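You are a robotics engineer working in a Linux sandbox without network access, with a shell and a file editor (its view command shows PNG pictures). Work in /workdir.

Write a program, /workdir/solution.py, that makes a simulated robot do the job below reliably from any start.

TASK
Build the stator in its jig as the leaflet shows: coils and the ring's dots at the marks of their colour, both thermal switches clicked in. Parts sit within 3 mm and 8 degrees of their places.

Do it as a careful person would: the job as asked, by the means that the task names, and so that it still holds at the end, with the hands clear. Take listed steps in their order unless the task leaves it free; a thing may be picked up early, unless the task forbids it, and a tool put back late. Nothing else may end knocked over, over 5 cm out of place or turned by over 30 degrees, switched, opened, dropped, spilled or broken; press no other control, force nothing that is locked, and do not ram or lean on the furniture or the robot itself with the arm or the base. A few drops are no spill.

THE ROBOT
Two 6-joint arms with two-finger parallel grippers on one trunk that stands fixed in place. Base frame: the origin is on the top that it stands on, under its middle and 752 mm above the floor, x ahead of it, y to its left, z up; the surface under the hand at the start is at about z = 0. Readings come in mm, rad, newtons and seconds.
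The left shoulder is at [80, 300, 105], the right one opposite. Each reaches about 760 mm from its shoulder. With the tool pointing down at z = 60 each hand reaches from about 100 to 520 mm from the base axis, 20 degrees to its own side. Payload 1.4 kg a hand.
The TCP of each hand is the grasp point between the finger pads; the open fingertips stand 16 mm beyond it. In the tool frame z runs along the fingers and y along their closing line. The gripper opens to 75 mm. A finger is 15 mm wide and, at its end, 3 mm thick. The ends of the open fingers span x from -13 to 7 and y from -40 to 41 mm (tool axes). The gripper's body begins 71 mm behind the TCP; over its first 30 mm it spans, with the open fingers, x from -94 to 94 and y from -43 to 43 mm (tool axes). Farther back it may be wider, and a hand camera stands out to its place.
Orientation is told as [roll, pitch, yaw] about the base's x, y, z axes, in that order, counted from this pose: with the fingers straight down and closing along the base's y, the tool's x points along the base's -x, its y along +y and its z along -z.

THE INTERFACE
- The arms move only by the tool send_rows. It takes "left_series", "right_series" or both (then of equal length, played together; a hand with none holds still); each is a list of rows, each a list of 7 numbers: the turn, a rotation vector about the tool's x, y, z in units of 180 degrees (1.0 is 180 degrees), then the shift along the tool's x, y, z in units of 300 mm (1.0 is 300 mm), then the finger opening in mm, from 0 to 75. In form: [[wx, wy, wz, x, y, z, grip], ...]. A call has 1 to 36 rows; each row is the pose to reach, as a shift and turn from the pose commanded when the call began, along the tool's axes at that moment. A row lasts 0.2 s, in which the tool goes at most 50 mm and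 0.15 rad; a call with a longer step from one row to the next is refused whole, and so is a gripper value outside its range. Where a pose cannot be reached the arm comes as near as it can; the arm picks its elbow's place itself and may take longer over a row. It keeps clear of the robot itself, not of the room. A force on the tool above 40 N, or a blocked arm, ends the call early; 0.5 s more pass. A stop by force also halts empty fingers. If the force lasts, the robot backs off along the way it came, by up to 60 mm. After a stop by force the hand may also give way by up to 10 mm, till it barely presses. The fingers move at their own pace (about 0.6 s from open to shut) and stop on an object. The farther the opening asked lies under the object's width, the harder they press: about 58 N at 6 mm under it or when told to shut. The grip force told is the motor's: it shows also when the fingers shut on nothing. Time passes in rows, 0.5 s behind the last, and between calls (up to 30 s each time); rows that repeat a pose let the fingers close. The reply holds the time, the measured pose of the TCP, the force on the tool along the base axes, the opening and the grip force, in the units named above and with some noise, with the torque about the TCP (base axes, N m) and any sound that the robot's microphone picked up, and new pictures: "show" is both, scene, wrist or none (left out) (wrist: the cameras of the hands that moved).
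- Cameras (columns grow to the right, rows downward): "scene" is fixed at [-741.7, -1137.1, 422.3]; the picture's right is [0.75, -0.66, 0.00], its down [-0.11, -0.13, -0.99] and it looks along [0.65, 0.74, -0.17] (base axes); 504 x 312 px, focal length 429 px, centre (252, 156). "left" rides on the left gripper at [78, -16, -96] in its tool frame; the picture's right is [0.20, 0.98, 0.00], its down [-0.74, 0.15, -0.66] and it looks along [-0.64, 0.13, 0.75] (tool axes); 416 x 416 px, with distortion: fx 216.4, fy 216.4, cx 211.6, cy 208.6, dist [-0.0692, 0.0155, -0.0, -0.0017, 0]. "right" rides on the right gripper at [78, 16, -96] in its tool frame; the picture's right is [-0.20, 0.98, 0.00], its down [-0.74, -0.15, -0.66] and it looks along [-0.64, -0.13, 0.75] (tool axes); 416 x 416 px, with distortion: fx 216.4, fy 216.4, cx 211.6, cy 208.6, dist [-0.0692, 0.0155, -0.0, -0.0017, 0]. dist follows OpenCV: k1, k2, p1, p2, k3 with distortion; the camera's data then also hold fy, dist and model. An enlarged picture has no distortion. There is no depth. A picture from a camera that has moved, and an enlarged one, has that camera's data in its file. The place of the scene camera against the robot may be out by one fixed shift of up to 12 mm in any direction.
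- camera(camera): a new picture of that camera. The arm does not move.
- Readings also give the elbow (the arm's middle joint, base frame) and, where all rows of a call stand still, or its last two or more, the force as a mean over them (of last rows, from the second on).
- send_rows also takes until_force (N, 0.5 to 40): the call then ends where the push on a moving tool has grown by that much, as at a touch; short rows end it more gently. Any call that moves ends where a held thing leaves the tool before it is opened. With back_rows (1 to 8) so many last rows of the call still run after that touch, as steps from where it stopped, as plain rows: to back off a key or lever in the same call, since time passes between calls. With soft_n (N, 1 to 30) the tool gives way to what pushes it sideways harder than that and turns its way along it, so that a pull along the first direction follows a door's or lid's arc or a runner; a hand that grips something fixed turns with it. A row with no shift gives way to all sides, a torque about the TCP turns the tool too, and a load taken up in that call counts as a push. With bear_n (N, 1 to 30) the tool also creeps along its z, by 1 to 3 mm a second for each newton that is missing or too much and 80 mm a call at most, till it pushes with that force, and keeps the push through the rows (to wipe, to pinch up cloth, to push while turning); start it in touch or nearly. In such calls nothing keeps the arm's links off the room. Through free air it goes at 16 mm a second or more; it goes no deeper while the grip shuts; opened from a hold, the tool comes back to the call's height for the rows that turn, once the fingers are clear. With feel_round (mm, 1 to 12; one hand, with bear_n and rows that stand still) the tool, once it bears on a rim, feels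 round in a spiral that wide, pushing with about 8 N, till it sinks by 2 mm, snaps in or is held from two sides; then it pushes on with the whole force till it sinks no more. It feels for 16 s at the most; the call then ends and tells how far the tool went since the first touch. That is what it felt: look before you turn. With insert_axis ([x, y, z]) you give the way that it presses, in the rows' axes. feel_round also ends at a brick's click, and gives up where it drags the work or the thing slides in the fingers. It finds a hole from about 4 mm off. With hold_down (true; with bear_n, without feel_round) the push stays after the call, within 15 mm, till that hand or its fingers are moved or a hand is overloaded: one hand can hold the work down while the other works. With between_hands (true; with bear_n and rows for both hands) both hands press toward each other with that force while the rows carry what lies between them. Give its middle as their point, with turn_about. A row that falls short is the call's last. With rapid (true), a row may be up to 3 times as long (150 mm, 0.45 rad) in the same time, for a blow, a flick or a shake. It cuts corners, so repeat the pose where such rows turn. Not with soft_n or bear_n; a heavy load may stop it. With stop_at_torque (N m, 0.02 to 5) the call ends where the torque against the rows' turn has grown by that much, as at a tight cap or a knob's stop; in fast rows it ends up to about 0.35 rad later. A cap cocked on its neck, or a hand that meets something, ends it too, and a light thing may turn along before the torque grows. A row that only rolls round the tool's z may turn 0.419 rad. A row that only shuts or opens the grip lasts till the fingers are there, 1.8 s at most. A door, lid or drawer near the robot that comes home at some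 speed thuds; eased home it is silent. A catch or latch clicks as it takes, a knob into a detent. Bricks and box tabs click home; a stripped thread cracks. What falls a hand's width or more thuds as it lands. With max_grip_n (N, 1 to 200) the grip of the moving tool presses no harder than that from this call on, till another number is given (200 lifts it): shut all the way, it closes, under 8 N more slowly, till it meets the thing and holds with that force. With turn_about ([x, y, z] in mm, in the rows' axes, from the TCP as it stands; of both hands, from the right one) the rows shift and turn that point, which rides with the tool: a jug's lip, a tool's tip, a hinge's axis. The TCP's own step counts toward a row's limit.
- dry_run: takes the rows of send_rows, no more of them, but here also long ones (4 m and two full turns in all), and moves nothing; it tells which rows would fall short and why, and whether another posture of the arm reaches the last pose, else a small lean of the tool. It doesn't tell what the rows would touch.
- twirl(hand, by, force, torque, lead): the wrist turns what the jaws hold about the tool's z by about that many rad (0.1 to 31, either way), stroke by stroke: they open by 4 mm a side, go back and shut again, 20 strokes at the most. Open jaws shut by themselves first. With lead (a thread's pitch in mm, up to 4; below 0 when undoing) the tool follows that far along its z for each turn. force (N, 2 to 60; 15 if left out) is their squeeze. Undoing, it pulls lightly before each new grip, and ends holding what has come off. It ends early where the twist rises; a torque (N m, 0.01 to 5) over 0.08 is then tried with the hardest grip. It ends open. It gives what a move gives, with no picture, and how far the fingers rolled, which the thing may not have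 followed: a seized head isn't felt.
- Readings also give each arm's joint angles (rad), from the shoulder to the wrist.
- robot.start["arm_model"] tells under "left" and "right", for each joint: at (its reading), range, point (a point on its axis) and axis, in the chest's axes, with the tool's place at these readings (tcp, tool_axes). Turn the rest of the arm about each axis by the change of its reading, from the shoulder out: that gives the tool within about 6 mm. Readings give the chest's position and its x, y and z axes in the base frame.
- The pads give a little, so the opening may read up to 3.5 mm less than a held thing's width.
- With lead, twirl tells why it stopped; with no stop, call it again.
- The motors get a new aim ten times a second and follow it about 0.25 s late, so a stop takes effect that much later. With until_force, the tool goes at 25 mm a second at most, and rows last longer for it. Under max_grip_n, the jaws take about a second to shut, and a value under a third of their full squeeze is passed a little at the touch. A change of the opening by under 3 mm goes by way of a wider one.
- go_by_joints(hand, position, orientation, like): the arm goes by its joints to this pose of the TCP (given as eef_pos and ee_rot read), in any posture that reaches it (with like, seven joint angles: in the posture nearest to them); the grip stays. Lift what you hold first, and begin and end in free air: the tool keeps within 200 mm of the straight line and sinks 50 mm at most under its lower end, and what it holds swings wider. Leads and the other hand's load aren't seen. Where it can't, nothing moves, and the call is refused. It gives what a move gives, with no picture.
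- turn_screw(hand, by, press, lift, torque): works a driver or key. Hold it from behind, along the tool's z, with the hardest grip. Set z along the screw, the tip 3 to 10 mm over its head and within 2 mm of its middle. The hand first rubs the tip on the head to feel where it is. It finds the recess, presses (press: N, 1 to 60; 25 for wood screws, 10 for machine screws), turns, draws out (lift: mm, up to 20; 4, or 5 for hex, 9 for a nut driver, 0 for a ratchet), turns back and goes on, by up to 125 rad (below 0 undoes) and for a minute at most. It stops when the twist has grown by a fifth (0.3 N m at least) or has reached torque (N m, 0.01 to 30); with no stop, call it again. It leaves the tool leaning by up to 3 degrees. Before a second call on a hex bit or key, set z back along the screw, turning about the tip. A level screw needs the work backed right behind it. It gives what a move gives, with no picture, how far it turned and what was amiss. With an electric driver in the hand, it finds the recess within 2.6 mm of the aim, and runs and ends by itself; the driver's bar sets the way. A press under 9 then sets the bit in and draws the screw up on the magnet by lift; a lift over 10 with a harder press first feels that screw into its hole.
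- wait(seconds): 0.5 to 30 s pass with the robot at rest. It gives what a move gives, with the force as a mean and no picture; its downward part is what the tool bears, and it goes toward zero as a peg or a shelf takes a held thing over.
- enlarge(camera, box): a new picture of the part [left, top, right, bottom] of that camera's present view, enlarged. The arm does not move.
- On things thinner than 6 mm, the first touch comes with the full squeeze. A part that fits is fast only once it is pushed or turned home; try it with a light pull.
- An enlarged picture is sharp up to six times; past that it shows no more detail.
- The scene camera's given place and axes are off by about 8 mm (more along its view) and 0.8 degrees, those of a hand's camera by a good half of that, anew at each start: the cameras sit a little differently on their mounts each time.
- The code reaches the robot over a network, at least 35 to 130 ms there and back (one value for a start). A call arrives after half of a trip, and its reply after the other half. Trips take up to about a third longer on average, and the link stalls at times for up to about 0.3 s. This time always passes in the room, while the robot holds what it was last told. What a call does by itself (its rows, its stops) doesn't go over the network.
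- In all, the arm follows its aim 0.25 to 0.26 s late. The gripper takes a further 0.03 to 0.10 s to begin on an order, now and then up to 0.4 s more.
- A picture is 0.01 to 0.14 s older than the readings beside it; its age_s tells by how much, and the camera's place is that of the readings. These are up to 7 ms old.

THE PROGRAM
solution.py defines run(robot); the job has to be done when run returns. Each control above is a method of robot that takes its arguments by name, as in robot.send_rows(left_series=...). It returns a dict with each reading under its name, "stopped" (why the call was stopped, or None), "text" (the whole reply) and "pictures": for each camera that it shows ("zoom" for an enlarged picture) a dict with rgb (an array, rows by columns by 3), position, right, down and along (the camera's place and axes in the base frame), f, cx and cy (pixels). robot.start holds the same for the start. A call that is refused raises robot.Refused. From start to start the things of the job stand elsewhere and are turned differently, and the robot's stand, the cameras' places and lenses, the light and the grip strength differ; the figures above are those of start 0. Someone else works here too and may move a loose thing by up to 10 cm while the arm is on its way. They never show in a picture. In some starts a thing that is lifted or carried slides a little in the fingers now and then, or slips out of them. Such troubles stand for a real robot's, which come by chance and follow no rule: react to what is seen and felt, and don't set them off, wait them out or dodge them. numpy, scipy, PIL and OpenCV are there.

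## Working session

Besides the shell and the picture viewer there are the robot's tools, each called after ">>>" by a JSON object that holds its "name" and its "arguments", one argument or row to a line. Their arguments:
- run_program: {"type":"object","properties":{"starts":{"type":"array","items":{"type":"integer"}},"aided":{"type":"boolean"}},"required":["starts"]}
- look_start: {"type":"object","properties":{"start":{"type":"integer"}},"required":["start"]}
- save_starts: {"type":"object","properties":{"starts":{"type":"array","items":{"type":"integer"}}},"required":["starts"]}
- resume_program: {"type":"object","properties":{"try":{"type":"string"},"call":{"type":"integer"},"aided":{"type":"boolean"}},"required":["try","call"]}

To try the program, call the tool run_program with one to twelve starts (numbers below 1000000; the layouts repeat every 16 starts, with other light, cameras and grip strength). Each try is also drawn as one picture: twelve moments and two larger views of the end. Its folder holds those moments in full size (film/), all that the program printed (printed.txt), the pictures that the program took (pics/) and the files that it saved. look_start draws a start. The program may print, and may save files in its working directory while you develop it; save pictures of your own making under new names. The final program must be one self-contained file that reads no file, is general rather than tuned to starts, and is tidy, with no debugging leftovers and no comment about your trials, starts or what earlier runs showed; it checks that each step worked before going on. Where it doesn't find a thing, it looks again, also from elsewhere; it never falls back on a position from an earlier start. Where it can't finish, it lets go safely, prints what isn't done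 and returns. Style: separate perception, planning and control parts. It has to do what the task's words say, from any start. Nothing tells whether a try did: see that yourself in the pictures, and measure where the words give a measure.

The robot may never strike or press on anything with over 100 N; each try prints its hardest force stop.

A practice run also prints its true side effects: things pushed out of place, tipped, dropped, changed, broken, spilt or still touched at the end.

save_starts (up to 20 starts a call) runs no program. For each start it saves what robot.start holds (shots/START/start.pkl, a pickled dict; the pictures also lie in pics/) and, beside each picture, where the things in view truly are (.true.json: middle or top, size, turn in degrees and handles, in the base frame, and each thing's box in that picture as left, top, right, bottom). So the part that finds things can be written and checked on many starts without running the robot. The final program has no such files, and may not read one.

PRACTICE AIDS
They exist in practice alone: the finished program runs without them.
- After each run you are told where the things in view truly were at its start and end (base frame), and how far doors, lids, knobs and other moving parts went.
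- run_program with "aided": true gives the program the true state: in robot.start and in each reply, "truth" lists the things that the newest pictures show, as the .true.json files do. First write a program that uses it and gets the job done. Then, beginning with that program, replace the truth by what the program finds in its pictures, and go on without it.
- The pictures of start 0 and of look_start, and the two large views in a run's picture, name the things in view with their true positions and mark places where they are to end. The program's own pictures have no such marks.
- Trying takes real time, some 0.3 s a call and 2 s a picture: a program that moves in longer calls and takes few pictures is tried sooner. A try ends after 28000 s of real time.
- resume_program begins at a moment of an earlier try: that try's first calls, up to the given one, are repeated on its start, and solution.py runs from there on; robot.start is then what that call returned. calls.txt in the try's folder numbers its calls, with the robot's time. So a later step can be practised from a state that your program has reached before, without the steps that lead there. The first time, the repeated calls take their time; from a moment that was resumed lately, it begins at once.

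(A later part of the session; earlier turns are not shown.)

```bash
cd /workdir && sed -n 1,340p src/g_job.py
```

```text
# ======================================================================================
# The job
# ======================================================================================

PATIENCE = 25  # steps in a row that may bring no progress; a mishap counts double and a vain search more
NUDGES = twist_grid(np.arange(-6, 6.1), np.arange(-6, 6.1), 0, 0, 0, np.arange(-6, 6.1, 2) * DEG)
FROM_VIEW_TO_VIEW = certainty(.3, .3, .2, .001, .001, .002)  # how well the camera's steps are known
PRESS = (.3, .6, 1, 1, 1, 1, 1, 1, 1)  # the share of the full push, row by row
SNUG = [(.2, 4), (.4, 4), (.6, 4), (.8, 4), *[(1, 4)] * 5, (.7, 5), (.5, 6), *[(.3, 7)] * 4]  # the share of the pull, and the push


class Cell:
    """The robot at its bench: moves the arms about and keeps the picture of the bench up to date."""

    def __init__(self, robot):
        self.arms = {side: Arm(robot, side) for side in SIDES}
        self.bench = Bench()
        self.busy = set(SIDES)  # the arms that are not parked

    @property
    def models(self):
        return {side: arm.model for side, arm in self.arms.items()}

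    @property
    def arms_in_turn(self):
        return sorted(self.arms.values(), key=lambda arm: arm.side not in self.busy)

    def body_of(self, kind):
        return {'yoke': YOKE, 'wedge': WEDGE, 'switch': SWITCH, 'ring': ring_body(self.bench.marks), **COILS}[kind]

    # ---- Getting about ----

    def travel(self, arm, goal, opening=None, shake=0.0):
        """Takes an arm to some joint angles, once the other one is out of the way."""
        for side in self.busy - {arm.side}:
            self.park(self.arms[side])
        self.busy.add(arm.side)
        self._follow_route(arm, goal, opening, shake)

    def park(self, arm):
        if arm.side in self.busy:
            self._follow_route(arm, overlook(arm.model, self.bench.parking(arm.side), PARKING_RADIUS))
            self.busy.remove(arm.side)

    def _follow_route(self, arm, goal, opening=None, shake=0.0):
        waypoints = route(arm.model, self.bench, arm.joints, goal, max(opening or 0, arm.width), arm.load)
        if waypoints is None:
            raise Failure('no free way')
        if opening is not None and opening > arm.width + 3 and lowest(hand_scene(arm.tool, 0)) < self.bench.ceiling() - 8:
            arm.go(waypoints[:3])
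            waypoints = waypoints[2:] or waypoints[-1:]
        arm.go(waypoints, opening, shake)

    def visit(self, arm, stations):
        """Takes the open hand to each of some joint angles that it can get to, and yields there."""
        for joints in stations:
            try:
                self.travel(arm, joints, 75)
            except Failure:
                print(' visit', sys.exception())  #dbg
                continue
            yield

    # ---- Finding things ----

    def set_up(self):
        """Finds the jig and the leaflet, and calibrates both arms."""
        bench, sweep, sightings = self.bench, [], []

        def repose():
            for arm, picture in sweep:
                arm.pose_picture(picture)
            return [picture for _, picture in sweep]

        def sight(arm, picture):
            found = find_jig(picture, (bench.jig, bench.marks))
            if found:
                sightings.append((arm.side, picture.joints, picture.lead, inverse(picture.pose) @ found[1], found[3]))
                bench.jig = calibrate(self.models, sightings, bench.jig)

        for arm in self.arms.values():
            pictures = []
            for bearing, opening in ((-5, 75), (-50, 40), (-32, 75), (-15, 20), (20, 60)):
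                arm.go([overlook(arm.model, SIDES[arm.side] * bearing * DEG, 170)], opening)
                pictures.append(arm.look())
            arm.balance = white_balance([picture.data for picture in pictures])
            for picture in pictures:
                picture.rgb *= arm.balance
            arm.model.mount = fit_mount(pictures, arm.model.mount)
            sweep += [(arm, picture) for picture in pictures]
        bench.leaflet = find_leaflet(repose())
        finds = [find_jig(picture) for picture in repose()]
        for radius, arm, bearing in itertools.product((300, 400), self.arms.values(), (-50, -25, 0)):
            joints = overlook(arm.model, SIDES[arm.side] * bearing * DEG, radius)
            for _ in self.visit(arm, [joints] if not any(finds) and is_roomy(arm.model, bench, joints, 25) else []):
                sweep.append((arm, arm.look()))
                finds.append(find_jig(sweep[-1][1]))
        if not any(finds):
            raise Failure('the jig is nowhere to be seen')
        _, pose, bench.marks, _ = max(filter(None, finds), key=lambda entry: entry[0])
        bench.jig, self.busy = shift(pose[0, 3], pose[1, 3], PLATE_TOP) @ turn(Z, heading(pose)), set(SIDES)
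        for arm, picture in sweep:
            repose()
            sight(arm, picture)
        bench.leaflet = find_leaflet(repose())
        for arm in self.arms.values():
            for _ in self.visit(arm, calibration_poses(arm.model, bench, 10)):
                sight(arm, arm.look(bench.jig[:3, 3], 230))
        bench.leaflet = find_leaflet(repose())
        print('jig', bench.jig[:3, 3], heading(bench.jig) / DEG, ''.join(s[0][0] for s in sightings), bench.leaflet and bench.leaflet[1][:3, 3])  #dbg

    def clues(self, arm, kinds):
        """What the arm's view hints at, by dark outlines and by the colours of some kinds: (kind, point, heading or None)."""
        bench, picture = self.bench, arm.look()
        known = bench.low_things() + bench.tall_things(arm.side) + picture.hand
        outlines = [clue for clue in dark_outlines(picture, picture.hand) if cast(known, picture.eye, unit(clue[1] - picture.eye)[None])[3][0] < 0]
        return [clue for clue in outlines + colour_patches(picture, known, kinds) if apart(clue[1], bench.jig[:3, 3]) < WORK_RADIUS]

    def identify(self, arm, kind, point, angle):
        """Looks for a kind of thing that stands near a point: its pose, and how sure that is."""
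        if kind == 'rack':
            pose, sureness = locate_rack(arm.look(point, 340), point, angle, self.bench.low_things())
        else:
            body, poses = self.body_of(kind), sort_of(kind).resting_poses(0, 7.5 if kind == 'yoke' else 12)
            pose, sureness = locate(arm.look(point, 2 * body.radius + 50), body, poses, point, 27, self.bench.low_things())
        print(kind, point, pose[:3, 3], round(heading(pose) / DEG), round(sureness, 2))  #dbg
        return pose, sureness

    def take_stock(self, arm):
        """Notes the rack and the standing parts that show in the arm's view; goes nearer to what is doubtful."""
        bench, clues, doubts = self.bench, self.clues(arm, {*COLOURS, 'ring', 'switch'}), []
        eye, count = (arm.tool @ arm.model.mount)[:3, 3], len(bench.parts)

        def is_news(kind, point):
            fresh = [(part.body, part.pose) for part in bench.parts[count:]]
            return ((bench.rack is None if kind == 'rack' else kind in bench.missing() - {'wedge'})
                    and cast(fresh, eye, unit(point - eye)[None])[3][0] < 0
                    and all(apart(point, part.centre) > 25 for part in bench.parts) and apart(point, bench.jig[:3, 3]) > 90)

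        def note(kind, pose):
            if kind == 'rack':
                bench.rack = RACK, pose
                bench.parts += [Part('wedge', WEDGE, pose @ slot) for slot in RACK_SLOTS]
            elif all(apart(pose[:3, 3], part.pose[:3, 3]) > 15 for part in bench.parts):
                bench.parts.append(Part(kind, self.body_of(kind), pose))

        for kind, point, angle in clues:
            if is_news(kind, point):
                pose, sureness = self.identify(arm, kind, point, angle)
                if sureness > (0.88 if kind == 'rack' else 0.55):
                    note(kind, pose)
                elif sureness > 0.2:
                    doubts.append((kind, point, pose))
        for kind, point, pose in doubts:
            place = np.r_[pose[:2, 3], point[2]]
            stations = itertools.islice(viewpoints(arm.model, bench, place, 300 if kind == 'rack' else 220), 2)
            for _ in self.visit(arm, (joints for joints in stations if is_news(kind, point))):
                pose, sureness = self.identify(arm, kind, place, heading(pose))
                if sureness > 0.5:
                    note(kind, pose)
                if not 0.3 < sureness <= 0.5:
                    break

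    def rounds(self, is_needed):
        """Takes the arms over the bench, first near and then far, for as long as that is needed; yields each at each station."""
        for stations in ([(-5, 170), (35, 170), (35, 330), (0, 330), (-35, 330), (-45, 170), (-80, 170)],
                         [(75, 170), (120, 160), (-120, 160), (-160, 160), (-65, 300), (-20, 430), (15, 430)]):
            for arm in self.arms_in_turn:
                for bearing, radius in stations:
                    joints = overlook(arm.model, SIDES[arm.side] * bearing * DEG, radius)
                    if is_needed() and is_roomy(arm.model, self.bench, joints):
                        yield from (arm for _ in self.visit(arm, [joints]))

    def survey(self):
        for arm in self.rounds(self.bench.missing):
            self.take_stock(arm)

    def examine(self, arm, kind, point):
        """Looks from two sides for a part that may lie anyhow near a point, or have fallen into a seat; notes it."""
        bench, body, sort = self.bench, self.body_of(kind), sort_of(kind)
        for arm in sorted(self.arms.values(), key=lambda other: other is not arm):
            stations = list(itertools.islice(viewpoints(arm.model, bench, point, 210, (0.9, -0.9, 0, 1.6, -1.6)), 2))
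            if len(stations) == 2:
                break
        span = max(40, body.radius)
        pictures = [arm.look(point, 2 * (body.radius + span) + 10) for _ in self.visit(arm, stations)]
        if len(pictures) < 2:
            return
        seats = [seat for seat in bench.seats(kind) if apart(seat[:3, 3], point) < 40]
        resting = [pose for index in range(len(sort.rests)) for pose in sort.resting_poses(index, 12)]
        most_tilt = np.pi if len(sort.rests) > 1 else 55 * DEG
        low, tall = bench.low_things(), bench.tall_things(arm.side)
        pose, sureness = max([locate_anyhow(pictures, body, resting, most_tilt, point, span, low, tall)]
                             + [locate_over_seat(pictures, body, seat, sort.rim + 2, low) for seat in seats],
                             key=lambda entry: entry[1])
        print(' examine', kind, point, sureness, pose is not None and (apply(pose, body.centre), pose[2, :3], heading(pose) / DEG), arm.robot.n)  #dbg
        if sureness > 0.45:
            part = Part(kind, body, by_its_nose(pictures, pose) if kind == 'wedge' else pose)
            for seat in seats:
                error = to_twist(inverse(seat) @ pose)
                if np.hypot(*error[:2]) < 2.5 and error[2] < sort.rim - 3 and np.linalg.norm(error[3:]) < 6 * DEG:
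                    part.pose, part.seated = seat, True
            bench.parts.append(part)

    def search(self, kind):
        """Looks for the parts that have gone astray, first round where the last one was; tells whether a kind is complete."""
        bench, examined = self.bench, []
        spot = bench.losses[-1][1] if bench.losses else bench.jig[:3, 3]

        def wanted():
            return bench.missing() & {kind, *(lost for lost, _ in bench.losses)}

        def follow_clues(arm):
            clues = sorted(self.clues(arm, wanted()), key=lambda clue: apart(clue[1], spot))
            for lost, point, _ in [clue for clue in clues if clue[0] in wanted()][:4]:
                is_known = any(part.kind == lost and np.linalg.norm(point - part.centre) < part.body.radius for part in bench.parts[count:])
                if lost in wanted() and not is_known and all(lost != other or apart(point, place) > 20 for other, place in examined):
                    examined.append((lost, point))
                    self.examine(arm, lost, point)

        if kind == 'wedge' and bench.rack is None:
            self.survey()
            return bench.rack is not None
        count, checked = len(bench.parts), set()
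        for arm in self.arms_in_turn:
            stations = itertools.islice(viewpoints(arm.model, bench, spot * (1, 1, 0), 290), 3)
            for _ in self.visit(arm, (joints for joints in stations if wanted())):
                for part in [part for part in bench.parts[:count] if not part.seated and apart(part.centre, spot) < 120]:
                    if part not in checked and self.is_in_view(arm, part):
                        checked.add(part)
                        part.information = None
                        if not self.inspect(arm, part):
                            bench.strike_off(part)
                            count -= 1
                follow_clues(arm)
                if kind in wanted() and bench.is_over_jig(spot) and None not in checked:
                    checked.add(None)
                    self.examine(arm, kind, min([spot] + [apply(seat, self.body_of(kind).centre) for seat in bench.seats(kind)],
                                                key=lambda point: apart(point, spot) + 60 * (point is spot)))
        for arm in self.rounds(wanted):
            follow_clues(arm)
        bench.losses = [loss for loss in bench.losses if loss[0] in bench.missing()]
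        return kind not in bench.missing()

    # ---- Measuring ----

    def is_in_view(self, arm, part):
        tool = arm.tool
        lens = Picture(arm.lens, tool @ arm.model.mount, 1)
        return colour_agreement(lens, [(part.body, part.pose)], hand_scene(tool, arm.width) + self.bench.low_things(part))[1] > 0.65

    def inspect(self, arm, part):
        """Corrects the pose of a loose part by one more view from nearby; tells whether it was there."""
        picture, origin = arm.look(part.centre, 2 * part.body.radius + 30), shift(*part.centre)
        view = picture, origin, [(part.body, inverse(origin) @ part.pose)], picture.hand + self.bench.low_things(part)
        if part.information is None:
            prior = certainty(.9, .9, .35, .0015, .0015, .014) if part.rests_level else certainty(.9, .9, .9, .01, .01, .014)
            motion, information, share = search_edges(view, NUDGES, prior, 0.001)
        else:
            motion, information, share = fit_edges([view], part.information, (2.5, 1.2, 0.8, 0.6))
        print(' inspect', round(share, 2), tw(motion))  #dbg
        pose = origin @ motion @ inverse(origin) @ part.pose
        if share <= 0.5 or has_other_colour([picture], part.body, pose, self.bench.low_things(part)):
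            return False
        part.pose, part.information = pose, loosened(information, FROM_VIEW_TO_VIEW)
        return True

    def find_again(self, arm, part):
        """Makes sure of a loose part's pose; one that is not there is struck off."""
        if self.inspect(arm, part):
            return
        picture = arm.look(part.centre, 2 * part.body.radius + 50)
        poses = [turn(Z, angle * DEG) @ part.pose for angle in range(0, 360, 12)]
        pose, sureness = locate(picture, part.body, poses, part.centre, 17, self.bench.low_things(part))
        print(' again', round(sureness, 2), tw(inverse(part.pose) @ pose))  #dbg
        if sureness < 0.55:
            self.bench.strike_off(part)
            raise Failure('it is not where it was')
        part.pose = pose
        raise Failure('it has shifted')

    def check_hold(self, arm, may_have_turned=False):
        """Measures how the part lies in the fingers."""
        load, body = arm.load, arm.load.part.body
        picture = arm.look(apply(arm.tool @ load.pose, body.centre), 2 * body.radius + 25)
        view = picture, picture.tool @ shift(*PAD), [(body, shift(*-PAD) @ load.pose)], picture.hand + self.bench.low_things(load.part)
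        load.slip = find_slip(view, may_have_turned) @ load.slip
        print(' hold', tw(load.slip), 'width', arm.width)  #dbg

    def register(self, arm, guide=None):
        """Looks at the jig and corrects the pose of a part that is seated in it.

        Returns the motion from the world as known to the world as this view has it, and the tool's pose.
        """
        def fit(movers, others):
            view = picture, bench.jig, [(body, inverse(bench.jig) @ pose) for body, pose in movers], hand + others
            motion, _, share = fit_edges([view], certainty(2, 2, 1, .003, .003, .01), (3, 1.5, 0.8, 0.6))
            print('   world', round(share, 2), tw(motion))  #dbg
            return bench.jig @ motion @ inverse(bench.jig) if share > 0.5 else None

        bench, picture = self.bench, arm.look(self.bench.jig[:3, 3], 200)
        hand = picture.hand + ([(arm.load.part.body, picture.tool @ arm.load.pose)] if arm.load else [])
        jig, seated = bench.fixed()[:1], [(part.body, part.pose) for part in bench.parts if part.seated]
        world = fit(jig, seated)
        if world is None:  # from low down no mark shows: go by what is seated
            world = fit(seated, jig) if seated else None
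            return np.eye(4) if world is None else world, picture.tool
        if guide:
            others = hand + [(body, world @ pose) for body, pose in bench.low_things(guide, arm.load.part)]
            view = picture, world @ guide.pose, [(guide.body, np.eye(4))], others
            motion, _, share = fit_edges([view], certainty(1, 1, .2, 1e-4, 1e-4, .02), (1.5, 0.8, 0.6))
            print('   guide', round(share, 2), tw(motion))  #dbg
            if share > 0.55:
                guide.pose = guide.pose @ shift(motion[0, 3], motion[1, 3]) @ turn(Z, heading(motion))
            elif 0 < share < 0.4:
                guide.confirmed = False
        return world, picture.tool

    def seat_error(self, arm, part):
        """How a part in the arm's view sits, as a twist from its seat; None if it does not show there."""
        world, _ = self.register(arm)
        others = [(body, world @ pose) for body, pose in self.bench.low_things(part)]
        picture = arm.look(part.centre + 8 * Z, 2 * part.body.radius + 40)
        lifts = twist_grid(0, 0, np.arange(-1, min(part.sort.rim + 6, 36), 0.5), 0, 0, 0)
        motion, _, share = search_edges((picture, world @ part.pose, [(part.body, np.eye(4))], picture.hand + others), lifts,
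                                        certainty(.5, .5, 3, .01, .01, .02))
        print(' seated', round(share, 2), tw(motion), np.array(colour_agreement(picture, [(part.body, world @ part.pose @ motion)], picture.hand + others)))  #dbg
        if share > 0.45 and not has_other_colour([picture], part.body, world @ part.pose @ motion, others):
            return to_twist(motion)
        return None

    # ---- Handling ----

    def pick(self, arm, part, grip, skewed=np.eye(4)):
        """Grips a part and lifts it a little; the hand may come skewed against the grip."""
        def tool_at(distance):
            return drawn_back(part.pose @ grip.tool @ skewed, distance)

        opening, part.information = grip.width + 11, None
        part.tolls[arm.side, grip.key] = part.tolls.get((arm.side, grip.key), 0) + 2
```

```bash
cd /workdir && sed -n 340,670p src/g_job.py
```

```text
        part.tolls[arm.side, grip.key] = part.tolls.get((arm.side, grip.key), 0) + 2
        above = max(8, highest([(part.body, part.pose)]) + 10 - lowest(hand_scene(tool_at(0), opening)[:2]))
        self.travel(arm, arm.joints_for(tool_at(above + 10)), opening)
        self.find_again(arm, part)
        arm.go([arm.joints_for(tool_at(above))], shake=2)
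        self.find_again(arm, part)
        arm.slide(tool_at(above), tool_at(0), 5)
        aim = np.zeros(3)
        for tries_left in (3, 2, 1, 0):
            self.inspect(arm, part)
            slip = to_twist(inverse(arm.tool @ shift(*PAD)) @ tool_at(0) @ shift(*PAD))
            print(' at grip', tw(from_twist(slip)))  #dbg
            if (abs(slip[:3]) < (3, 2.5, 2.2)).all() or not tries_left:
                break
            aim += 0.3 * slip[:3]
            arm.go([arm.joints_for(tool_at(0) @ shift(*aim))])
        is_low = part.pose[2, 2] < 0.5 and lowest(hand_scene(tool_at(0), opening)) < lowest([(part.body, part.pose)]) + 2
        if grip.is_sideways and is_low or grip in COLLAR_GRIPS:  # little to hold it by: the fingertips go down till they touch
            arm.bear(arm.joints_for(tool_at(0) @ shift(*aim)), FINGERTIP * Z, [-force * Z for force in (1, 2, 2, 2, 2)], 0.5)
            slip = to_twist(inverse(arm.tool @ shift(*PAD)) @ tool_at(0) @ shift(*PAD))
            print(' touched', tw(from_twist(slip)))  #dbg
        arm.set_fingers(0)
        if arm.is_empty or abs(arm.width - grip.width) > 3.5:
            print(' width', arm.width)  #dbg
            arm.set_fingers(opening)
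            arm.draw_back(30)
            raise Failure('no grip')
        start, arm.load = arm.tool, Load(part, grip, from_twist(slip * (1, 0, 1, 0, 1, 0)))  # the pads have squared it up
        arm.pressed, part.seated, part.confirmed, part.clicked = part, False, False, False
        arm.go([arm.joints_for(shift(z=z) @ start) for z in (0, 0, 5, 10, 15, 20, 30)])
        self.check_hold(arm)

    def let_go(self, arm, pose):
        """Opens the fingers round a part that has been brought to a pose, and draws back."""
        part, width = arm.load.part, arm.load.grip.width
        part.pose, part.tolls, arm.load = pose, {}, None
        arm.play([arm.joints] * 2)
        arm.set_fingers(widest_opening(self.bench, part, arm.tool, width))
        if part.seated or part.rests_level:
            arm.draw_back(30)
        else:
            self.bench.strike_off(part)
            arm.slide(arm.tool, arm.tool @ BACKING_OUT, 5)

    def put_down(self, arm, goal):
        """Sets the part in the fingers on the bench."""
        def tool_at(lift):
            return shift(z=lift) @ pose @ inverse(load.pose)

        load, pose, centre = arm.load, goal, apply(goal, arm.load.part.body.centre)
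        self.travel(arm, arm.joints_for(tool_at(65)))
        picture = arm.look()
        if not is_vacant(picture, centre, load.part.body.radius, picture.hand + [(load.part.body, picture.tool @ load.pose)]):
            self.bench.clutter.append((Body([(prism(circle(25, 8), 0, 60), 'bench', 0)]), shift(*centre[:2])))
            raise Failure('the place is taken')
        arm.go([arm.joints_for(tool_at(z)) for z in (45, 22)], shake=1.6)
        self.check_hold(arm)
        pose = eased(goal, load)
        foot = apply(load.pose @ inverse(pose), centre * (1, 1, 0))
        arm.slide(tool_at(22), tool_at(1), 5, foot)
        arm.bear(arm.joints_for(tool_at(0), foot), foot, [-force * Z for force in (0, 1, 2, 3, 3, 3, 3)], 0.5)
        print(' down', tw(inverse(goal) @ arm.tool @ load.pose))  #dbg
        self.let_go(arm, goal)

    def abandon(self, arm):
        """Lowers the part in the fingers onto whatever lies below, and lets go."""
        with contextlib.suppress(Failure):
            arm.slide(arm.tool, shift(z=-free_fall(self.bench, arm.tool, arm.load)) @ arm.tool, 5)
        self.let_go(arm, arm.tool @ arm.load.pose)

    def tamp(self, part, proud):
        """Presses on a seated part, which stands so many mm proud, with shut fingers; returns the arm."""
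        side, grip = pressing_way(self.models, self.bench, part)
        arm, tool = self.arms[side], part.pose @ grip.tool
        tool = shift(z=min(highest([(part.body, part.pose)]), apply(tool, PAD)[2] + 9) - lowest(hand_scene(tool, 0)[:2])) @ tool
        self.travel(arm, arm.joints_for(shift(z=proud + 15) @ tool), 0, 1.6)
        world, arm.pressed = self.register(arm)[0], part
        arm.slide(shift(z=proud + 15) @ world @ tool, shift(z=1) @ world @ tool, 4)
        arm.bear(arm.joints_for(world @ tool), FINGERTIP * Z, [-1.3 * part.sort.push * share * Z for share in PRESS], 0.5)
        arm.go([arm.joints_for(shift(z=z) @ tool) for z in (0, 5, 12, 22, proud + 22)])
        arm.set_fingers(40)
        return arm


class Insertion:
    """Threads the part that an arm holds into a seat, down to a height above it at which it is let go."""

    def __init__(self, cell, arm, seat, release_height):
        self.cell, self.arm, self.part, self.sort = cell, arm, arm.load.part, arm.load.part.sort
        self.guide = cell.bench.guide(self.part.kind)
        self.from_guide = inverse(self.guide.pose) @ seat if self.guide else seat
        self.seat, self.release_height, self.toe = seat, release_height, np.zeros(3)
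        self.aim, self.sightings = np.zeros(3), (1.2 / (0.3 + 0.25 * self.sort.weight)) ** 2

    @property
    def place(self):
        """The seat in the world as known."""
        return self.guide.pose @ self.from_guide if self.guide else self.from_guide

    def tool_at(self, pose):
        return self.seat @ shift(*self.aim) @ pose @ inverse(self.arm.load.pose)

    def joints_at(self, pose):
        return self.arm.joints_for(self.tool_at(pose), apply(self.arm.load.pose, self.toe))

    def slide(self, start, goal, pace):
        self.arm.slide(self.tool_at(start), self.tool_at(goal), pace, apply(self.arm.load.pose, self.toe))

    def offset(self, look=False):
        """Where the toe is, from its place in the seat."""
        tool = self.arm.tool
        if look:
            world, tool = self.cell.register(self.arm, self.guide)
            self.seat = world @ self.place
        pose = inverse(self.seat) @ tool @ self.arm.load.pose
        print('  offset', look, apply(pose, self.toe) - self.toe, tw(pose)[3:], self.arm.reply[self.arm.side + '_contact_force'])  #dbg
        return apply(pose, self.toe) - self.toe

    def bear(self, joints, forces, dither=0.0):
        self.arm.bear(joints, apply(self.arm.load.pose, self.toe), np.array(forces) @ self.seat[:3, :3].T, dither)

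    def is_lined_up(self, pose):
        """Looks how far the toe hangs from a pose, and learns from that unless it rests on something."""
        error = self.offset(look=True) - apply(pose, self.toe) + self.toe
        if error[2] < 3:
            self.sightings += 1
            self.aim -= np.clip(error, -5, 5) / self.sightings
        return error[2] >= 3 or np.hypot(*error[:2]) < 1.8

    def shove(self):
        """Slides the part over the rim that it rests on toward its hole, till it sinks or has passed it."""
        start, joints = self.offset(look=True), self.arm.joints
        way = unit(-start * (1, 1, 0))
        for force in np.arange(1.0, 4.7, 0.4):
            self.bear(joints, [(force - less) * way - 5 * Z for less in (0.3, 0.2, 0.1, 0, 0)], 0.7)
            now = self.offset()
            if now[2] < start[2] - 1.8 or now @ way > 1.2 + 0.6 * force:
                break

    def enter(self, pose, entry):
        """From a pose above the seat, sets the part on the rim and gets its toe into the hole."""
        above = shift(z=3.5) @ entry
        self.slide(pose, above, 6)
        for _ in range(2):
            if self.is_lined_up(above):
                break
            self.arm.go([self.joints_at(above)], shake=1.6)
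        self.bear(self.joints_at(entry), [-force * Z for force in (0, 1, 2, 3, 4, 4)])
        if self.offset()[2] > self.sort.rim - 2:
            self.shove()
        if self.sort.snug:
            pull = -self.sort.snug * unit(np.r_[self.sort.slack, 0])
            self.bear(self.joints_at(entry), [share * pull - force * Z for share, force in SNUG], 0.7)

    def press_home(self):
        """Pushes the part onto its seat; a switch, once it is surely in its socket, ever harder till it clicks."""
        for push in (0.25, 1, 1.25, 1.5) if self.part.kind == 'switch' else (1,):
            self.bear(self.joints_at(np.eye(4)), [-self.sort.push * push * share * Z for share in PRESS], 0.8)
            if self.part.clicked or self.offset()[2] > 4:
                break
        if self.part.kind == 'switch' and not self.part.clicked:
            self.cell.check_hold(self.arm, may_have_turned=True)

    def descend(self):
        """Slides the part down its hole; tells whether it got there."""
        def is_home():
            return self.part.clicked or goal == self.release_height and self.offset()[2] < goal + max(2.5, self.sort.rim / 8)

        jams = 0
        while jams < 2 and (lift := self.offset()[2]) < self.sort.rim + 8:
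            goal = max(self.release_height, lift - 14)
            self.slide(shift(z=lift), shift(z=goal), 4)
            if goal == 0:
                self.press_home()
            if not is_home() and (goal == self.release_height or self.offset()[2] > goal + 3.5):
                jams += 1
                self.cell.check_hold(self.arm)
                if jams < 2 and not is_home():
                    self.shove()
            if is_home():
                return True
        return False

    def run(self):
        """Leaves the part in its seat."""
        cell, arm = self.cell, self.arm
        pose = shift(z=max(cell.bench.ceiling(self.part) - self.seat[2, 3] - 6, self.sort.rim + 6))
        cell.travel(arm, self.joints_at(pose), shake=1.6)
        for attempt in range(4):
            self.toe, entry = self.sort.entry((-1) ** attempt)
            self.is_lined_up(pose)
            cell.check_hold(arm, may_have_turned=attempt > 0)
            self.enter(pose, entry)
            if self.descend():
                self.part.seated = True
                return cell.let_go(arm, self.place)
            self.slide(shift(z=self.offset()[2]), pose, 8)
        raise Failure('it does not go in')


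def confirm(cell, part):
    """Looks whether a part sits in its seat, and presses it down if it stands proud or has not clicked."""
    def measured(arm):
        if apart(arm.tool[:3, 3], part.centre) < 60 and (error := cell.seat_error(arm, part)) is not None:
            return error
        for arm in cell.arms_in_turn:
            for _ in cell.visit(arm, itertools.islice(viewpoints(arm.model, cell.bench, part.centre, 170), 3)):
                if (error := cell.seat_error(arm, part)) is not None:
                    return error
        cell.bench.strike_off(part)
        raise Failure('it is not in its seat')

    error = measured(cell.arms_in_turn[0])
    for _ in range(2):
        if error[2] > 2 or part.kind == 'switch' and not part.clicked:
            error = measured(cell.tamp(part, max(0, error[2])))
    if np.linalg.norm(error[:3]) > 3 or part.kind == 'switch' and not part.clicked and error[2] > 0.7:
        part.pose, part.seated = part.pose @ from_twist(error), False
        raise Failure('it does not sit right')
    part.confirmed = True


def free_hands(cell):
    """After a mishap, leaves the arms with empty fingers."""
    for arm in cell.arms.values():
        if arm.load and arm.is_empty:
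            arm.load.part.pose = arm.tool @ arm.load.pose
            cell.bench.strike_off(arm.load.part)
            arm.load = None
        if arm.load:
            arm.load.parkings += 1
            goal = parking_pose(arm.model, cell.bench, arm.load) if arm.load.parkings <= 3 else None
            if goal is None:
                cell.abandon(arm)
            else:
                cell.put_down(arm, goal)


def dislodge(cell, kind):
    """Moves a part that lies hemmed in to a free place."""
    part = max(cell.bench.loose(kind), key=lambda part: cell.bench.is_over_jig(part.centre))
    way = rescue(cell.models, cell.bench, part)
    if way is None:
        cell.bench.strike_off(part)
        raise Failure('there is no way to carry it')
    side, grip, skewed = way
    print('== rescue', kind, side, part.centre, (part.pose @ grip.tool)[2, :3], grip.width, tw(skewed), cell.arms[side].robot.n)  #dbg
    part.pose = part.twins[0]
    cell.pick(cell.arms[side], part, grip, skewed)
    free_hands(cell)


def carry(cell, kind):
    """Takes one part of a kind to its seat, or to where it can be gripped anew."""
    move = next_move(cell.models, cell.bench, kind)
    if move is None:
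        return dislodge(cell, kind)
    arm, part = cell.arms[move.side], move.part
    print('==', kind, move.side, move.cost, move.is_final, move.lift, move.part.centre, (move.start @ move.grip.tool)[2, :3], move.grip.width, arm.robot.n)  #dbg
    part.pose = move.start
    cell.pick(arm, part, move.grip)
    if move.is_final:
        Insertion(cell, arm, move.goal, move.lift).run()
    else:
        cell.put_down(arm, move.goal)


def unfinished(bench):
    """The kinds of which some part is not known to sit right, in the leaflet's order."""
    return [kind for kind, count in WANTED.items() if sum(part.confirmed for part in bench.seated(kind)) < count]


def assemble(cell):
    """Takes one step after another till all parts sit right, or till too many steps in a row bring no progress."""
    bench, most_seated, patience = cell.bench, 0, PATIENCE
    while unfinished(bench):
        kind = unfinished(bench)[0]
        try:
            free_hands(cell)
            doubtful = [part for part in bench.seated(kind) if not part.confirmed]
            if doubtful:
                confirm(cell, doubtful[0])
                CHECKPOINT(cell, 'done ' + kind)  #dbg
            elif kind not in bench.missing():
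                carry(cell, kind)
            elif not cell.search(kind):
                patience -= PATIENCE // 5
                raise Failure('it is nowhere to be seen')
        except Failure as failure:
            print(f'{kind}: {failure}')
            MISHAP(cell, kind, failure)  #dbg
            patience -= 1
        seated = sum(part.confirmed for part in bench.parts)
        most_seated, patience = max(most_seated, seated), PATIENCE if seated > most_seated else patience - 1
        if patience < 0:
            raise Failure(f'a {kind} could not be found, reached or fitted')


def withdraw(cell):
    """Sets down whatever the fingers hold and takes both arms away from the work."""
    for step in [functools.partial(free_hands, cell)] + [functools.partial(cell.park, arm) for arm in cell.arms_in_turn]:
        for _ in range(5):
            try:
                step()
                break
            except Exception as failure:
                print(f'withdrawing: {failure}')


def run(robot):
    cell = Cell(robot)
    try:
        cell.set_up()
        cell.survey()
        CHECKPOINT(cell, 'survey ' + str(cell.bench.missing()))  #dbg
        assemble(cell)
        for part in cell.bench.seated('ring') + cell.bench.seated('switch'):  # a last look, after all pressing
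            part.confirmed = False
        assemble(cell)
    except Exception as failure:  # whatever went wrong, the hands are still cleared
        print(f'giving up: {failure}')
        import traceback; print(traceback.format_exc())  #dbg
        MISHAP(cell, 'END', failure)  #dbg
    withdraw(cell)
    left_over = unfinished(cell.bench)
    print('not done: ' + ', '.join(left_over) if left_over else 'the stator is built')
```

```bash
cd /workdir && sed -n 1,300p src/d_perception.py
```

```text
# ======================================================================================
# Perception
# ======================================================================================

class Picture:
    """A white-balanced picture with the true pose of its camera."""

    def __init__(self, data, pose, balance):
        self.rgb = data['rgb'].astype(np.float32) * np.float32(balance)
        self.pose, self.eye = pose, pose[:3, 3]
        self.f, self.middle = data['f'], np.array([data['cx'], data['cy']]) - 0.5
        self.distortion = np.array(data.get('dist', np.zeros(5)), float)
        self.size = np.array(self.rgb.shape[1::-1])

    def shifted(self, step):
        """The same picture, taken as from a step aside."""
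        picture = copy.copy(self)
        picture.pose, picture.eye = shift(*step) @ self.pose, self.eye + step
        return picture

    def project(self, points):
        """Pixels of world points; points behind or far beside the camera land far outside."""
        local = apply(inverse(self.pose), points)
        ahead = np.hypot(local[..., 0], local[..., 1]) < 1.7 * local[..., 2]
        x, y = (local[..., k] / np.where(ahead, local[..., 2], 1e9) for k in (0, 1))
        k1, k2, p1, p2, k3 = self.distortion
        r2 = x * x + y * y
        gain = 1 + r2 * (k1 + r2 * (k2 + r2 * k3))
        bent = np.stack([x * gain + 2 * p1 * x * y + p2 * (r2 + 2 * x * x),
                         y * gain + p1 * (r2 + 2 * y * y) + 2 * p2 * x * y], -1)
        return np.where(ahead[..., None], bent * self.f + self.middle, -1e4)

    def inside(self, pixels, margin=0.0):
        return ((pixels >= margin) & (pixels <= self.size - 1 - margin)).all(-1)

    def rays(self, pixels):
        flat = (np.asarray(pixels, float).reshape(-1, 1, 2) - self.middle) / self.f
        flat = cv2.undistortPointsIter(flat, np.eye(3), self.distortion, None, None, (3, 20, 1e-6))[:, 0]
        return unit(np.c_[flat, np.ones(len(flat))]) @ self.pose[:3, :3].T

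    def on_level(self, pixels, height):
        rays = self.rays(pixels)
        return self.eye + rays * ((height - self.eye[2]) / np.minimum(rays[:, 2:], -1e-3))

    def scale(self, point):
        """Pixels per mm at a point."""
        return self.f / max(20.0, (point - self.eye) @ self.pose[:3, 2])

    def sample(self, pixels):
        pixels = pixels.astype(np.float32)
        return cv2.remap(self.rgb, pixels[..., 0], pixels[..., 1], cv2.INTER_LINEAR, borderMode=cv2.BORDER_REPLICATE)


def camera_reading(data):
    left, _, right = np.linalg.svd(np.array([data['right'], data['down'], data['along']]).T)
    return frame(left @ right, data['position'])


def white_balance(pictures):
    """Channel gains that give the bench, which fills most of the upper part of a view, its usual colour."""
    pixels = np.vstack([data['rgb'][:170:4, ::4].reshape(-1, 3) for data in pictures]).astype(float)
    bench = np.median(pixels, axis=0)
    for _ in range(3):
        bench = np.median(pixels[abs(np.log((pixels + 5) / (bench + 5))).max(1) < 0.35], axis=0)
    return ALBEDO[0] / bench


def colour_masks(rgb):
    hue, saturation, value = cv2.split(cv2.cvtColor(rgb, cv2.COLOR_RGB2HSV))
    vivid = (saturation > 0.52) & (value > 50)
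    return {'red': vivid & ((hue < 8) | (hue > 335)), 'orange': vivid & (hue >= 8) & (hue < 30) & (value > 95),
            'yellow': vivid & (hue > 36) & (hue < 64) & (saturation > 0.6), 'blue': vivid & (hue > 214) & (hue < 250),
            'green': (saturation > 0.3) & (value > 45) & (hue > 125) & (hue < 178),
            'dark': (value < 72) & (saturation < 0.35) | (value < 140) & (saturation < 0.19),
            'white': (value > 150) & (saturation < 0.18), 'pale': (value > 115) & (saturation < 0.18),
            'bench': (value > 85) & (value < 215) & (saturation > 0.19) & (saturation < 0.4) & (hue > 20) & (hue < 60)}


def blobs(picture, mask, height, least, most, known=()):
    """Pixel and place of each patch of a mask whose area (mm^2) lies within the bounds.

    A patch is taken to lie at some height above the bench, or above the known thing that it shows on.
    """
    _, _, stats, centres = cv2.connectedComponentsWithStats(mask.astype(np.uint8))
    found = []
    for count, pixel in zip(stats[1:, cv2.CC_STAT_AREA], centres[1:]):
        if count >= 10:
            sight = picture.rays(pixel)[0]
            ground = picture.eye[2] + cast(known, picture.eye, sight[None])[0][0] * sight[2]
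            point = picture.on_level(pixel, max(height, ground + height / 2 if ground < 90 else 0))[0]
            if sight[2] < -0.35 and least < count / picture.scale(point) ** 2 * (sight @ picture.pose[:3, 2]) < most:
                found.append((pixel, point))
    return found


# ---- Fitting a body's edges to a picture ----

def visible_edges(picture, scene, count):
    """Edge samples of the first bodies of a scene that show with contrast: point, pixel, normal, step in colour."""
    samples = []
    for body, pose in scene[:count]:
        facing = np.einsum('nij,nj->ni', body.faces, body.points - apply(inverse(pose), picture.eye)).min(1) < 0
        samples.append(np.stack([apply(pose, body.points), body.tangents @ pose[:3, :3].T])[:, facing])
    samples = np.concatenate(samples, axis=1)
    points, tangents = samples[:, picture.inside(picture.project(samples[0]), 4)]
    sights = unit(points - picture.eye)
    across = np.cross(sights, tangents)
    aside = unit(across) / picture.f
    reach, paints, normals, _ = cast(scene, picture.eye, np.vstack([sights, unit(sights + aside), unit(sights - aside)]))
    (_, one, other), (_, face, next_face) = np.split(paints, 3), np.split(normals, 3)
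    steps = ALBEDO[one] - ALBEDO[other]
    faint = np.linalg.norm(steps, axis=1) < 45  # which side is brighter then depends on the light
    steps[faint] = ALBEDO[one[faint]]
    keep = ((reach[:len(points)] > np.linalg.norm(points - picture.eye, axis=1) - 0.3) & (np.linalg.norm(across, axis=1) > 0.25)
            & ((one != other) | CREASED[one] & ((face * next_face).sum(1) < 0.5)))
    points, pixels = points[keep], picture.project(points[keep])
    along = picture.project(points + 0.1 * tangents[keep]) - pixels
    normals = unit(along[:, ::-1] * (1, -1))
    normals *= np.sign(((picture.project(points + 0.1 * across[keep]) - pixels) * normals).sum(1))[:, None]
    return points, pixels, normals, steps[keep], faint[keep]


def edge_profiles(picture, pixels, normals, steps, faint, span):
    """Offsets along the normals within a span of pixels; at each, the strength of the expected step in colour and its likeness."""
    offsets = np.arange(-np.ceil(2 * span) - 6, np.ceil(2 * span) + 7) / 2
    line = pixels[:, None] + normals[:, None] * offsets[:, None]
    profile = sum(picture.sample(line + side * normals[:, None, ::-1] * (1, -1)) for side in (-1, 0, 1)) / 3
    taps = np.arange(-4, 5)
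    kernel = taps * np.exp(-taps ** 2 / 5.0)
    slope = np.lib.stride_tricks.sliding_window_view(profile, 9, axis=1) @ (2 * kernel / abs(kernel).sum())
    strength = np.einsum('nsc,nc->ns', slope, unit(steps))
    strength[faint] = abs(strength[faint])
    return offsets[4:-4], strength, strength / (np.linalg.norm(slope, axis=2) + 1e-6)


def seek_edges(picture, pixels, normals, steps, faint, span):
    """Offset along each normal, within a span of pixels, of the expected step in colour, and its strength."""
    offsets, strength, likeness = edge_profiles(picture, pixels, normals, steps, faint, span)
    offsets, likeness = offsets[1:-1], likeness[:, 1:-1]
    before, here, after = strength[:, :-2], strength[:, 1:-1], strength[:, 2:]
    merit = ((here >= before) & (here > after) & (likeness > 0.5)) * here * likeness * np.exp(-0.75 * (offsets / span) ** 2)
    best = np.arange(len(pixels)), merit.argmax(1)
    finer = (before[best] - after[best]) / np.minimum(before[best] - 2 * here[best] + after[best], -1e-6)
    return offsets[best[1]] + np.clip(finer / 4, -0.5, 0.5), np.where(merit[best] > 0, here[best], 0)


def edge_slopes(picture, origin, points, pixels, normals):
    """How far each edge sample moves along its normal (pixels) with a twist in the axes of an origin."""
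    slope = np.stack([((picture.project(points + 0.01 * axis) - pixels) * normals).sum(1) / 0.01 for axis in origin[:3, :3].T], 1)
    return np.c_[slope, np.cross(apply(inverse(origin), points), slope)]


def fit_edges(views, prior, spans, twist=np.zeros(6)):
    """Finds the small motion that lays bodies onto their edges in the pictures.

    A view is (picture, origin, moving bodies posed in that origin, other bodies). From a first twist on, each
    pass searches one span (mm). Returns the motion in the origin's axes, its information and the share of edges met.
    """
    information, share = prior, 0.0
    for span in spans:
        rows = []
        for picture, origin, movers, others in views:
            origin = origin @ from_twist(twist)
            scene = [(body, origin @ pose) for body, pose in movers] + others
            points, pixels, normals, steps, faint = visible_edges(picture, scene, len(movers))
            if len(points) < 5:
                continue
            scale = picture.scale(points.mean(0))
            width = max(1.5, span * scale)
            offset, strength = seek_edges(picture, pixels, normals, steps, faint, width)
            rows.append(np.c_[edge_slopes(picture, origin, points, pixels, normals), offset, strength,
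                              np.where(faint, 0.3, 1), np.tile((width, np.hypot(0.3, 0.07 * scale)), (len(points), 1))])
        if not rows:
            return np.eye(4), prior, 0.0
        rows = np.vstack(rows)
        slopes, (offsets, strengths, worth, widths, slack) = rows[:, :6], rows[:, 6:].T
        trust = worth * np.minimum(strengths / 12, 1) / slack ** 2 * min(1.0, 80 * len(views) / worth.sum())
        step = np.zeros(6)
        for divisor in (2, 3, 4, 5, 5):
            weights = trust / (1 + ((offsets - slopes @ step) * divisor / widths) ** 2) * np.minimum(1, 3 / widths)
            information = prior + (slopes.T * weights) @ slopes
            step = np.linalg.solve(information, (slopes.T * weights) @ offsets - prior @ twist)
        twist = to_twist(from_twist(twist) @ from_twist(step))
        share = np.average((strengths > 2.5) & (abs(offsets - slopes @ step) < 3 * slack), weights=worth)
    return from_twist(twist), information, share


def edge_merits(view, twists):
    """For each edge sample of a view and each of some twists: how far it moves (mm), and how clear an edge it meets.

    Also returns what each sample counts for.
    """
    picture, origin, movers, others = view
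    points, pixels, normals, steps, faint = visible_edges(picture, [(body, origin @ pose) for body, pose in movers] + others, len(movers))
    if len(points) < 5:
        return np.zeros((1, len(twists))), np.zeros((1, len(twists))), np.ones(1)
    moves, scale = edge_slopes(picture, origin, points, pixels, normals) @ twists.T, picture.scale(points.mean(0))
    offsets, strength, likeness = edge_profiles(picture, pixels, normals, steps, faint, min(abs(moves).max(), 20 * scale) + 1)
    merit = np.float32(np.tanh(np.maximum(strength, 0) / 20) * likeness ** 2)
    merit = sum(share * cv2.dilate(merit, np.ones((1, 2 * int(2 * slack * scale) + 1))) for share, slack in ((0.6, 0.7), (0.4, 0.3)))
    index = np.clip(2 * (moves - offsets[0]) + 0.5, 0, len(offsets) - 1).astype(int)
    return moves / scale, np.take_along_axis(merit, index, 1), np.where(faint, 0.3, 1)


def search_edges(view, twists, prior, shyness=0.008):
    """Like fit_edges for one view, but tries each of some twists first."""
    moves, merits, worth = edge_merits(view, twists)
    merits, results = worth @ merits, [(np.eye(4), prior, 0.0)]
    while len(results) < 5 and merits.any():
        best = merits.argmax()
        results.append(fit_edges([view], prior, (1.5, 1, 0.7, 0.6), twists[best]))
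        merits[abs(moves - moves[:, [best]]).mean(0) < 0.7] = 0
    return max(results, key=lambda entry: entry[2] - shyness * np.sqrt(to_twist(entry[0]) @ prior @ to_twist(entry[0])))


def find_slip(view, may_have_turned):
    """How a held body has moved between the pads: hardly at all, unless a slide or a turn explains the picture clearly better."""
    twists = twist_grid(np.arange(-6, 6.1, 0.5), 0, np.arange(-6, 8.1, 0.5), 0, np.arange(-12, 12.1) * DEG, 0)
    slides, rises, turns = np.hypot(twists[:, 0], twists[:, 2]), twists[:, :3] @ view[1][2, :3], abs(twists[:, 4])
    moves, merits, worth = edge_merits(view, twists)
    weights = worth * (np.ptp(moves[:, turns == 0], axis=1) > 5)
    merits = weights @ merits / (weights.sum() + 1)
    tolls = 0.15 * (slides > 0) + 0.01 * slides + 0.02 * np.maximum(rises, 0) + (0.1 if may_have_turned else 0.3) * (turns > 0) + 0.3 * turns
    best = (merits - tolls).argmax()
    print('   slips', weights.sum(), '%.2f %.2f' % (merits[tolls == 0][0], merits[best]), twists[best][[0, 2, 4]] * (1, 1, 57.3), 'SLID' * bool(tolls[best]))  #dbg
    along, about = 2 if tolls[best] else 0.2, 0.04 if turns[best] else 0.001
    motion, _, share = fit_edges([view], certainty(along, .15, along, .002, about, .002), (1.2, 0.8, 0.6, 0.6), twists[best])
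    print('   fit', round(share, 2), tw(motion))  #dbg
    return motion if share > 0.5 else np.eye(4)


def twist_grid(*ranges):
    return np.array(list(itertools.product(*map(np.atleast_1d, ranges))), float)


# ---- Matching a body's colours to a picture ----

def tint(rgb):
    """Red against green, blue against green, and brightness, each as a logarithm."""
    level = np.log(rgb + 20)
    return np.stack([level[..., 0] - level[..., 1], level[..., 2] - level[..., 1], level.mean(-1)], -1)


def paint_evidence(tints, paint, behind):
    """How much better a paint explains each pixel than the paint that would else show there, from -1 to 1."""
    def likeness(k):
        return np.exp(-np.square((tints - tint(ALBEDO[k])) / STRAY[k]).sum(-1) / 8)
    return likeness(paint) - likeness(behind)


def match_poses(picture, bodies, poses, point, span, others):
    """Slides each pose of some bodies over the picture, up to a span (mm) round a point.

    Returns (merit, pose) pairs, the best first; the poses keep their height.
    """
    centre = np.mean([apply(pose, body.centre) for body, pose in bodies], axis=0)
    radius = max(np.linalg.norm(apply(pose, body.centre) - centre) + body.radius for body, pose in bodies)
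    cell = min(radius / 20, 2.5)
    half, extra = int(radius / cell) + 2, int(span / cell) + 1
    sight = unit(point - picture.eye)
    right = unit(np.cross(picture.pose[:3, 1], sight))
    steps = np.arange(-half - extra, half + extra + 1) * cell
    grid = point + steps[None, :, None] * right + steps[:, None, None] * np.cross(sight, right)
    pixels, rays = picture.project(grid), unit(grid - picture.eye)
    reach, behind = (found.reshape(grid.shape[:2]) for found in cast(others, picture.eye, rays.reshape(-1, 3))[:2])
    free, tints = (reach > np.linalg.norm(point - picture.eye) - 10) & picture.inside(pixels), tint(picture.sample(pixels))
    evidence = {paint: np.float32(paint_evidence(tints, paint, behind) - 0.1) * free
                for paint in {paint for body, _ in bodies for _, paint, *_ in body.solids}}
    inner, found = rays[extra:-extra, extra:-extra], []
    for pose in poses:
        middle = apply(pose, centre)
        pose = shift(*(point + sight * (middle[2] - point[2]) / sight[2] - middle)) @ pose
        paints = cast([(body, pose @ own) for body, own in bodies], picture.eye, inner.reshape(-1, 3))[1]
        paints = paints.reshape(inner.shape[:2])
        merit = sum(cv2.matchTemplate(evidence[paint], np.float32(paints == paint), cv2.TM_CCORR) for paint in evidence)
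        row, column = np.unravel_index(merit.argmax(), merit.shape)
        ray = rays[row + half, column + half]
        place = picture.eye + ray * (middle[2] - picture.eye[2]) / min(ray[2], -0.05)
        found.append((merit[row, column], shift(*(place - apply(pose, centre))) @ pose))
    return sorted(found, key=lambda entry: -entry[0])


def best_distinct(matches, count, angle=14 * DEG):
    """The first few poses of some matches that differ in their turn."""
    poses = []
    for _, pose in matches:
        if len(poses) < count and all(angle_between(pose, other) > angle for other in poses):
            poses.append(pose)
    return poses


def colour_agreement(picture, bodies, others):
    """How well the bodies' paints show where they should (up to 1), and the share of them that is in sight."""
    corners = np.vstack([apply(pose, body.corners) for body, pose in bodies])
    centre = corners.mean(0)
    sight = unit(centre - picture.eye)
    right = unit(np.cross(picture.pose[:3, 1], sight))
    steps = np.linspace(-1, 1, 40) * np.linalg.norm(corners - centre, axis=1).max()
    grid = (centre + steps[None, :, None] * right + steps[:, None, None] * np.cross(sight, right)).reshape(-1, 3)
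    rays, pixels = unit(grid - picture.eye), picture.project(grid)
```

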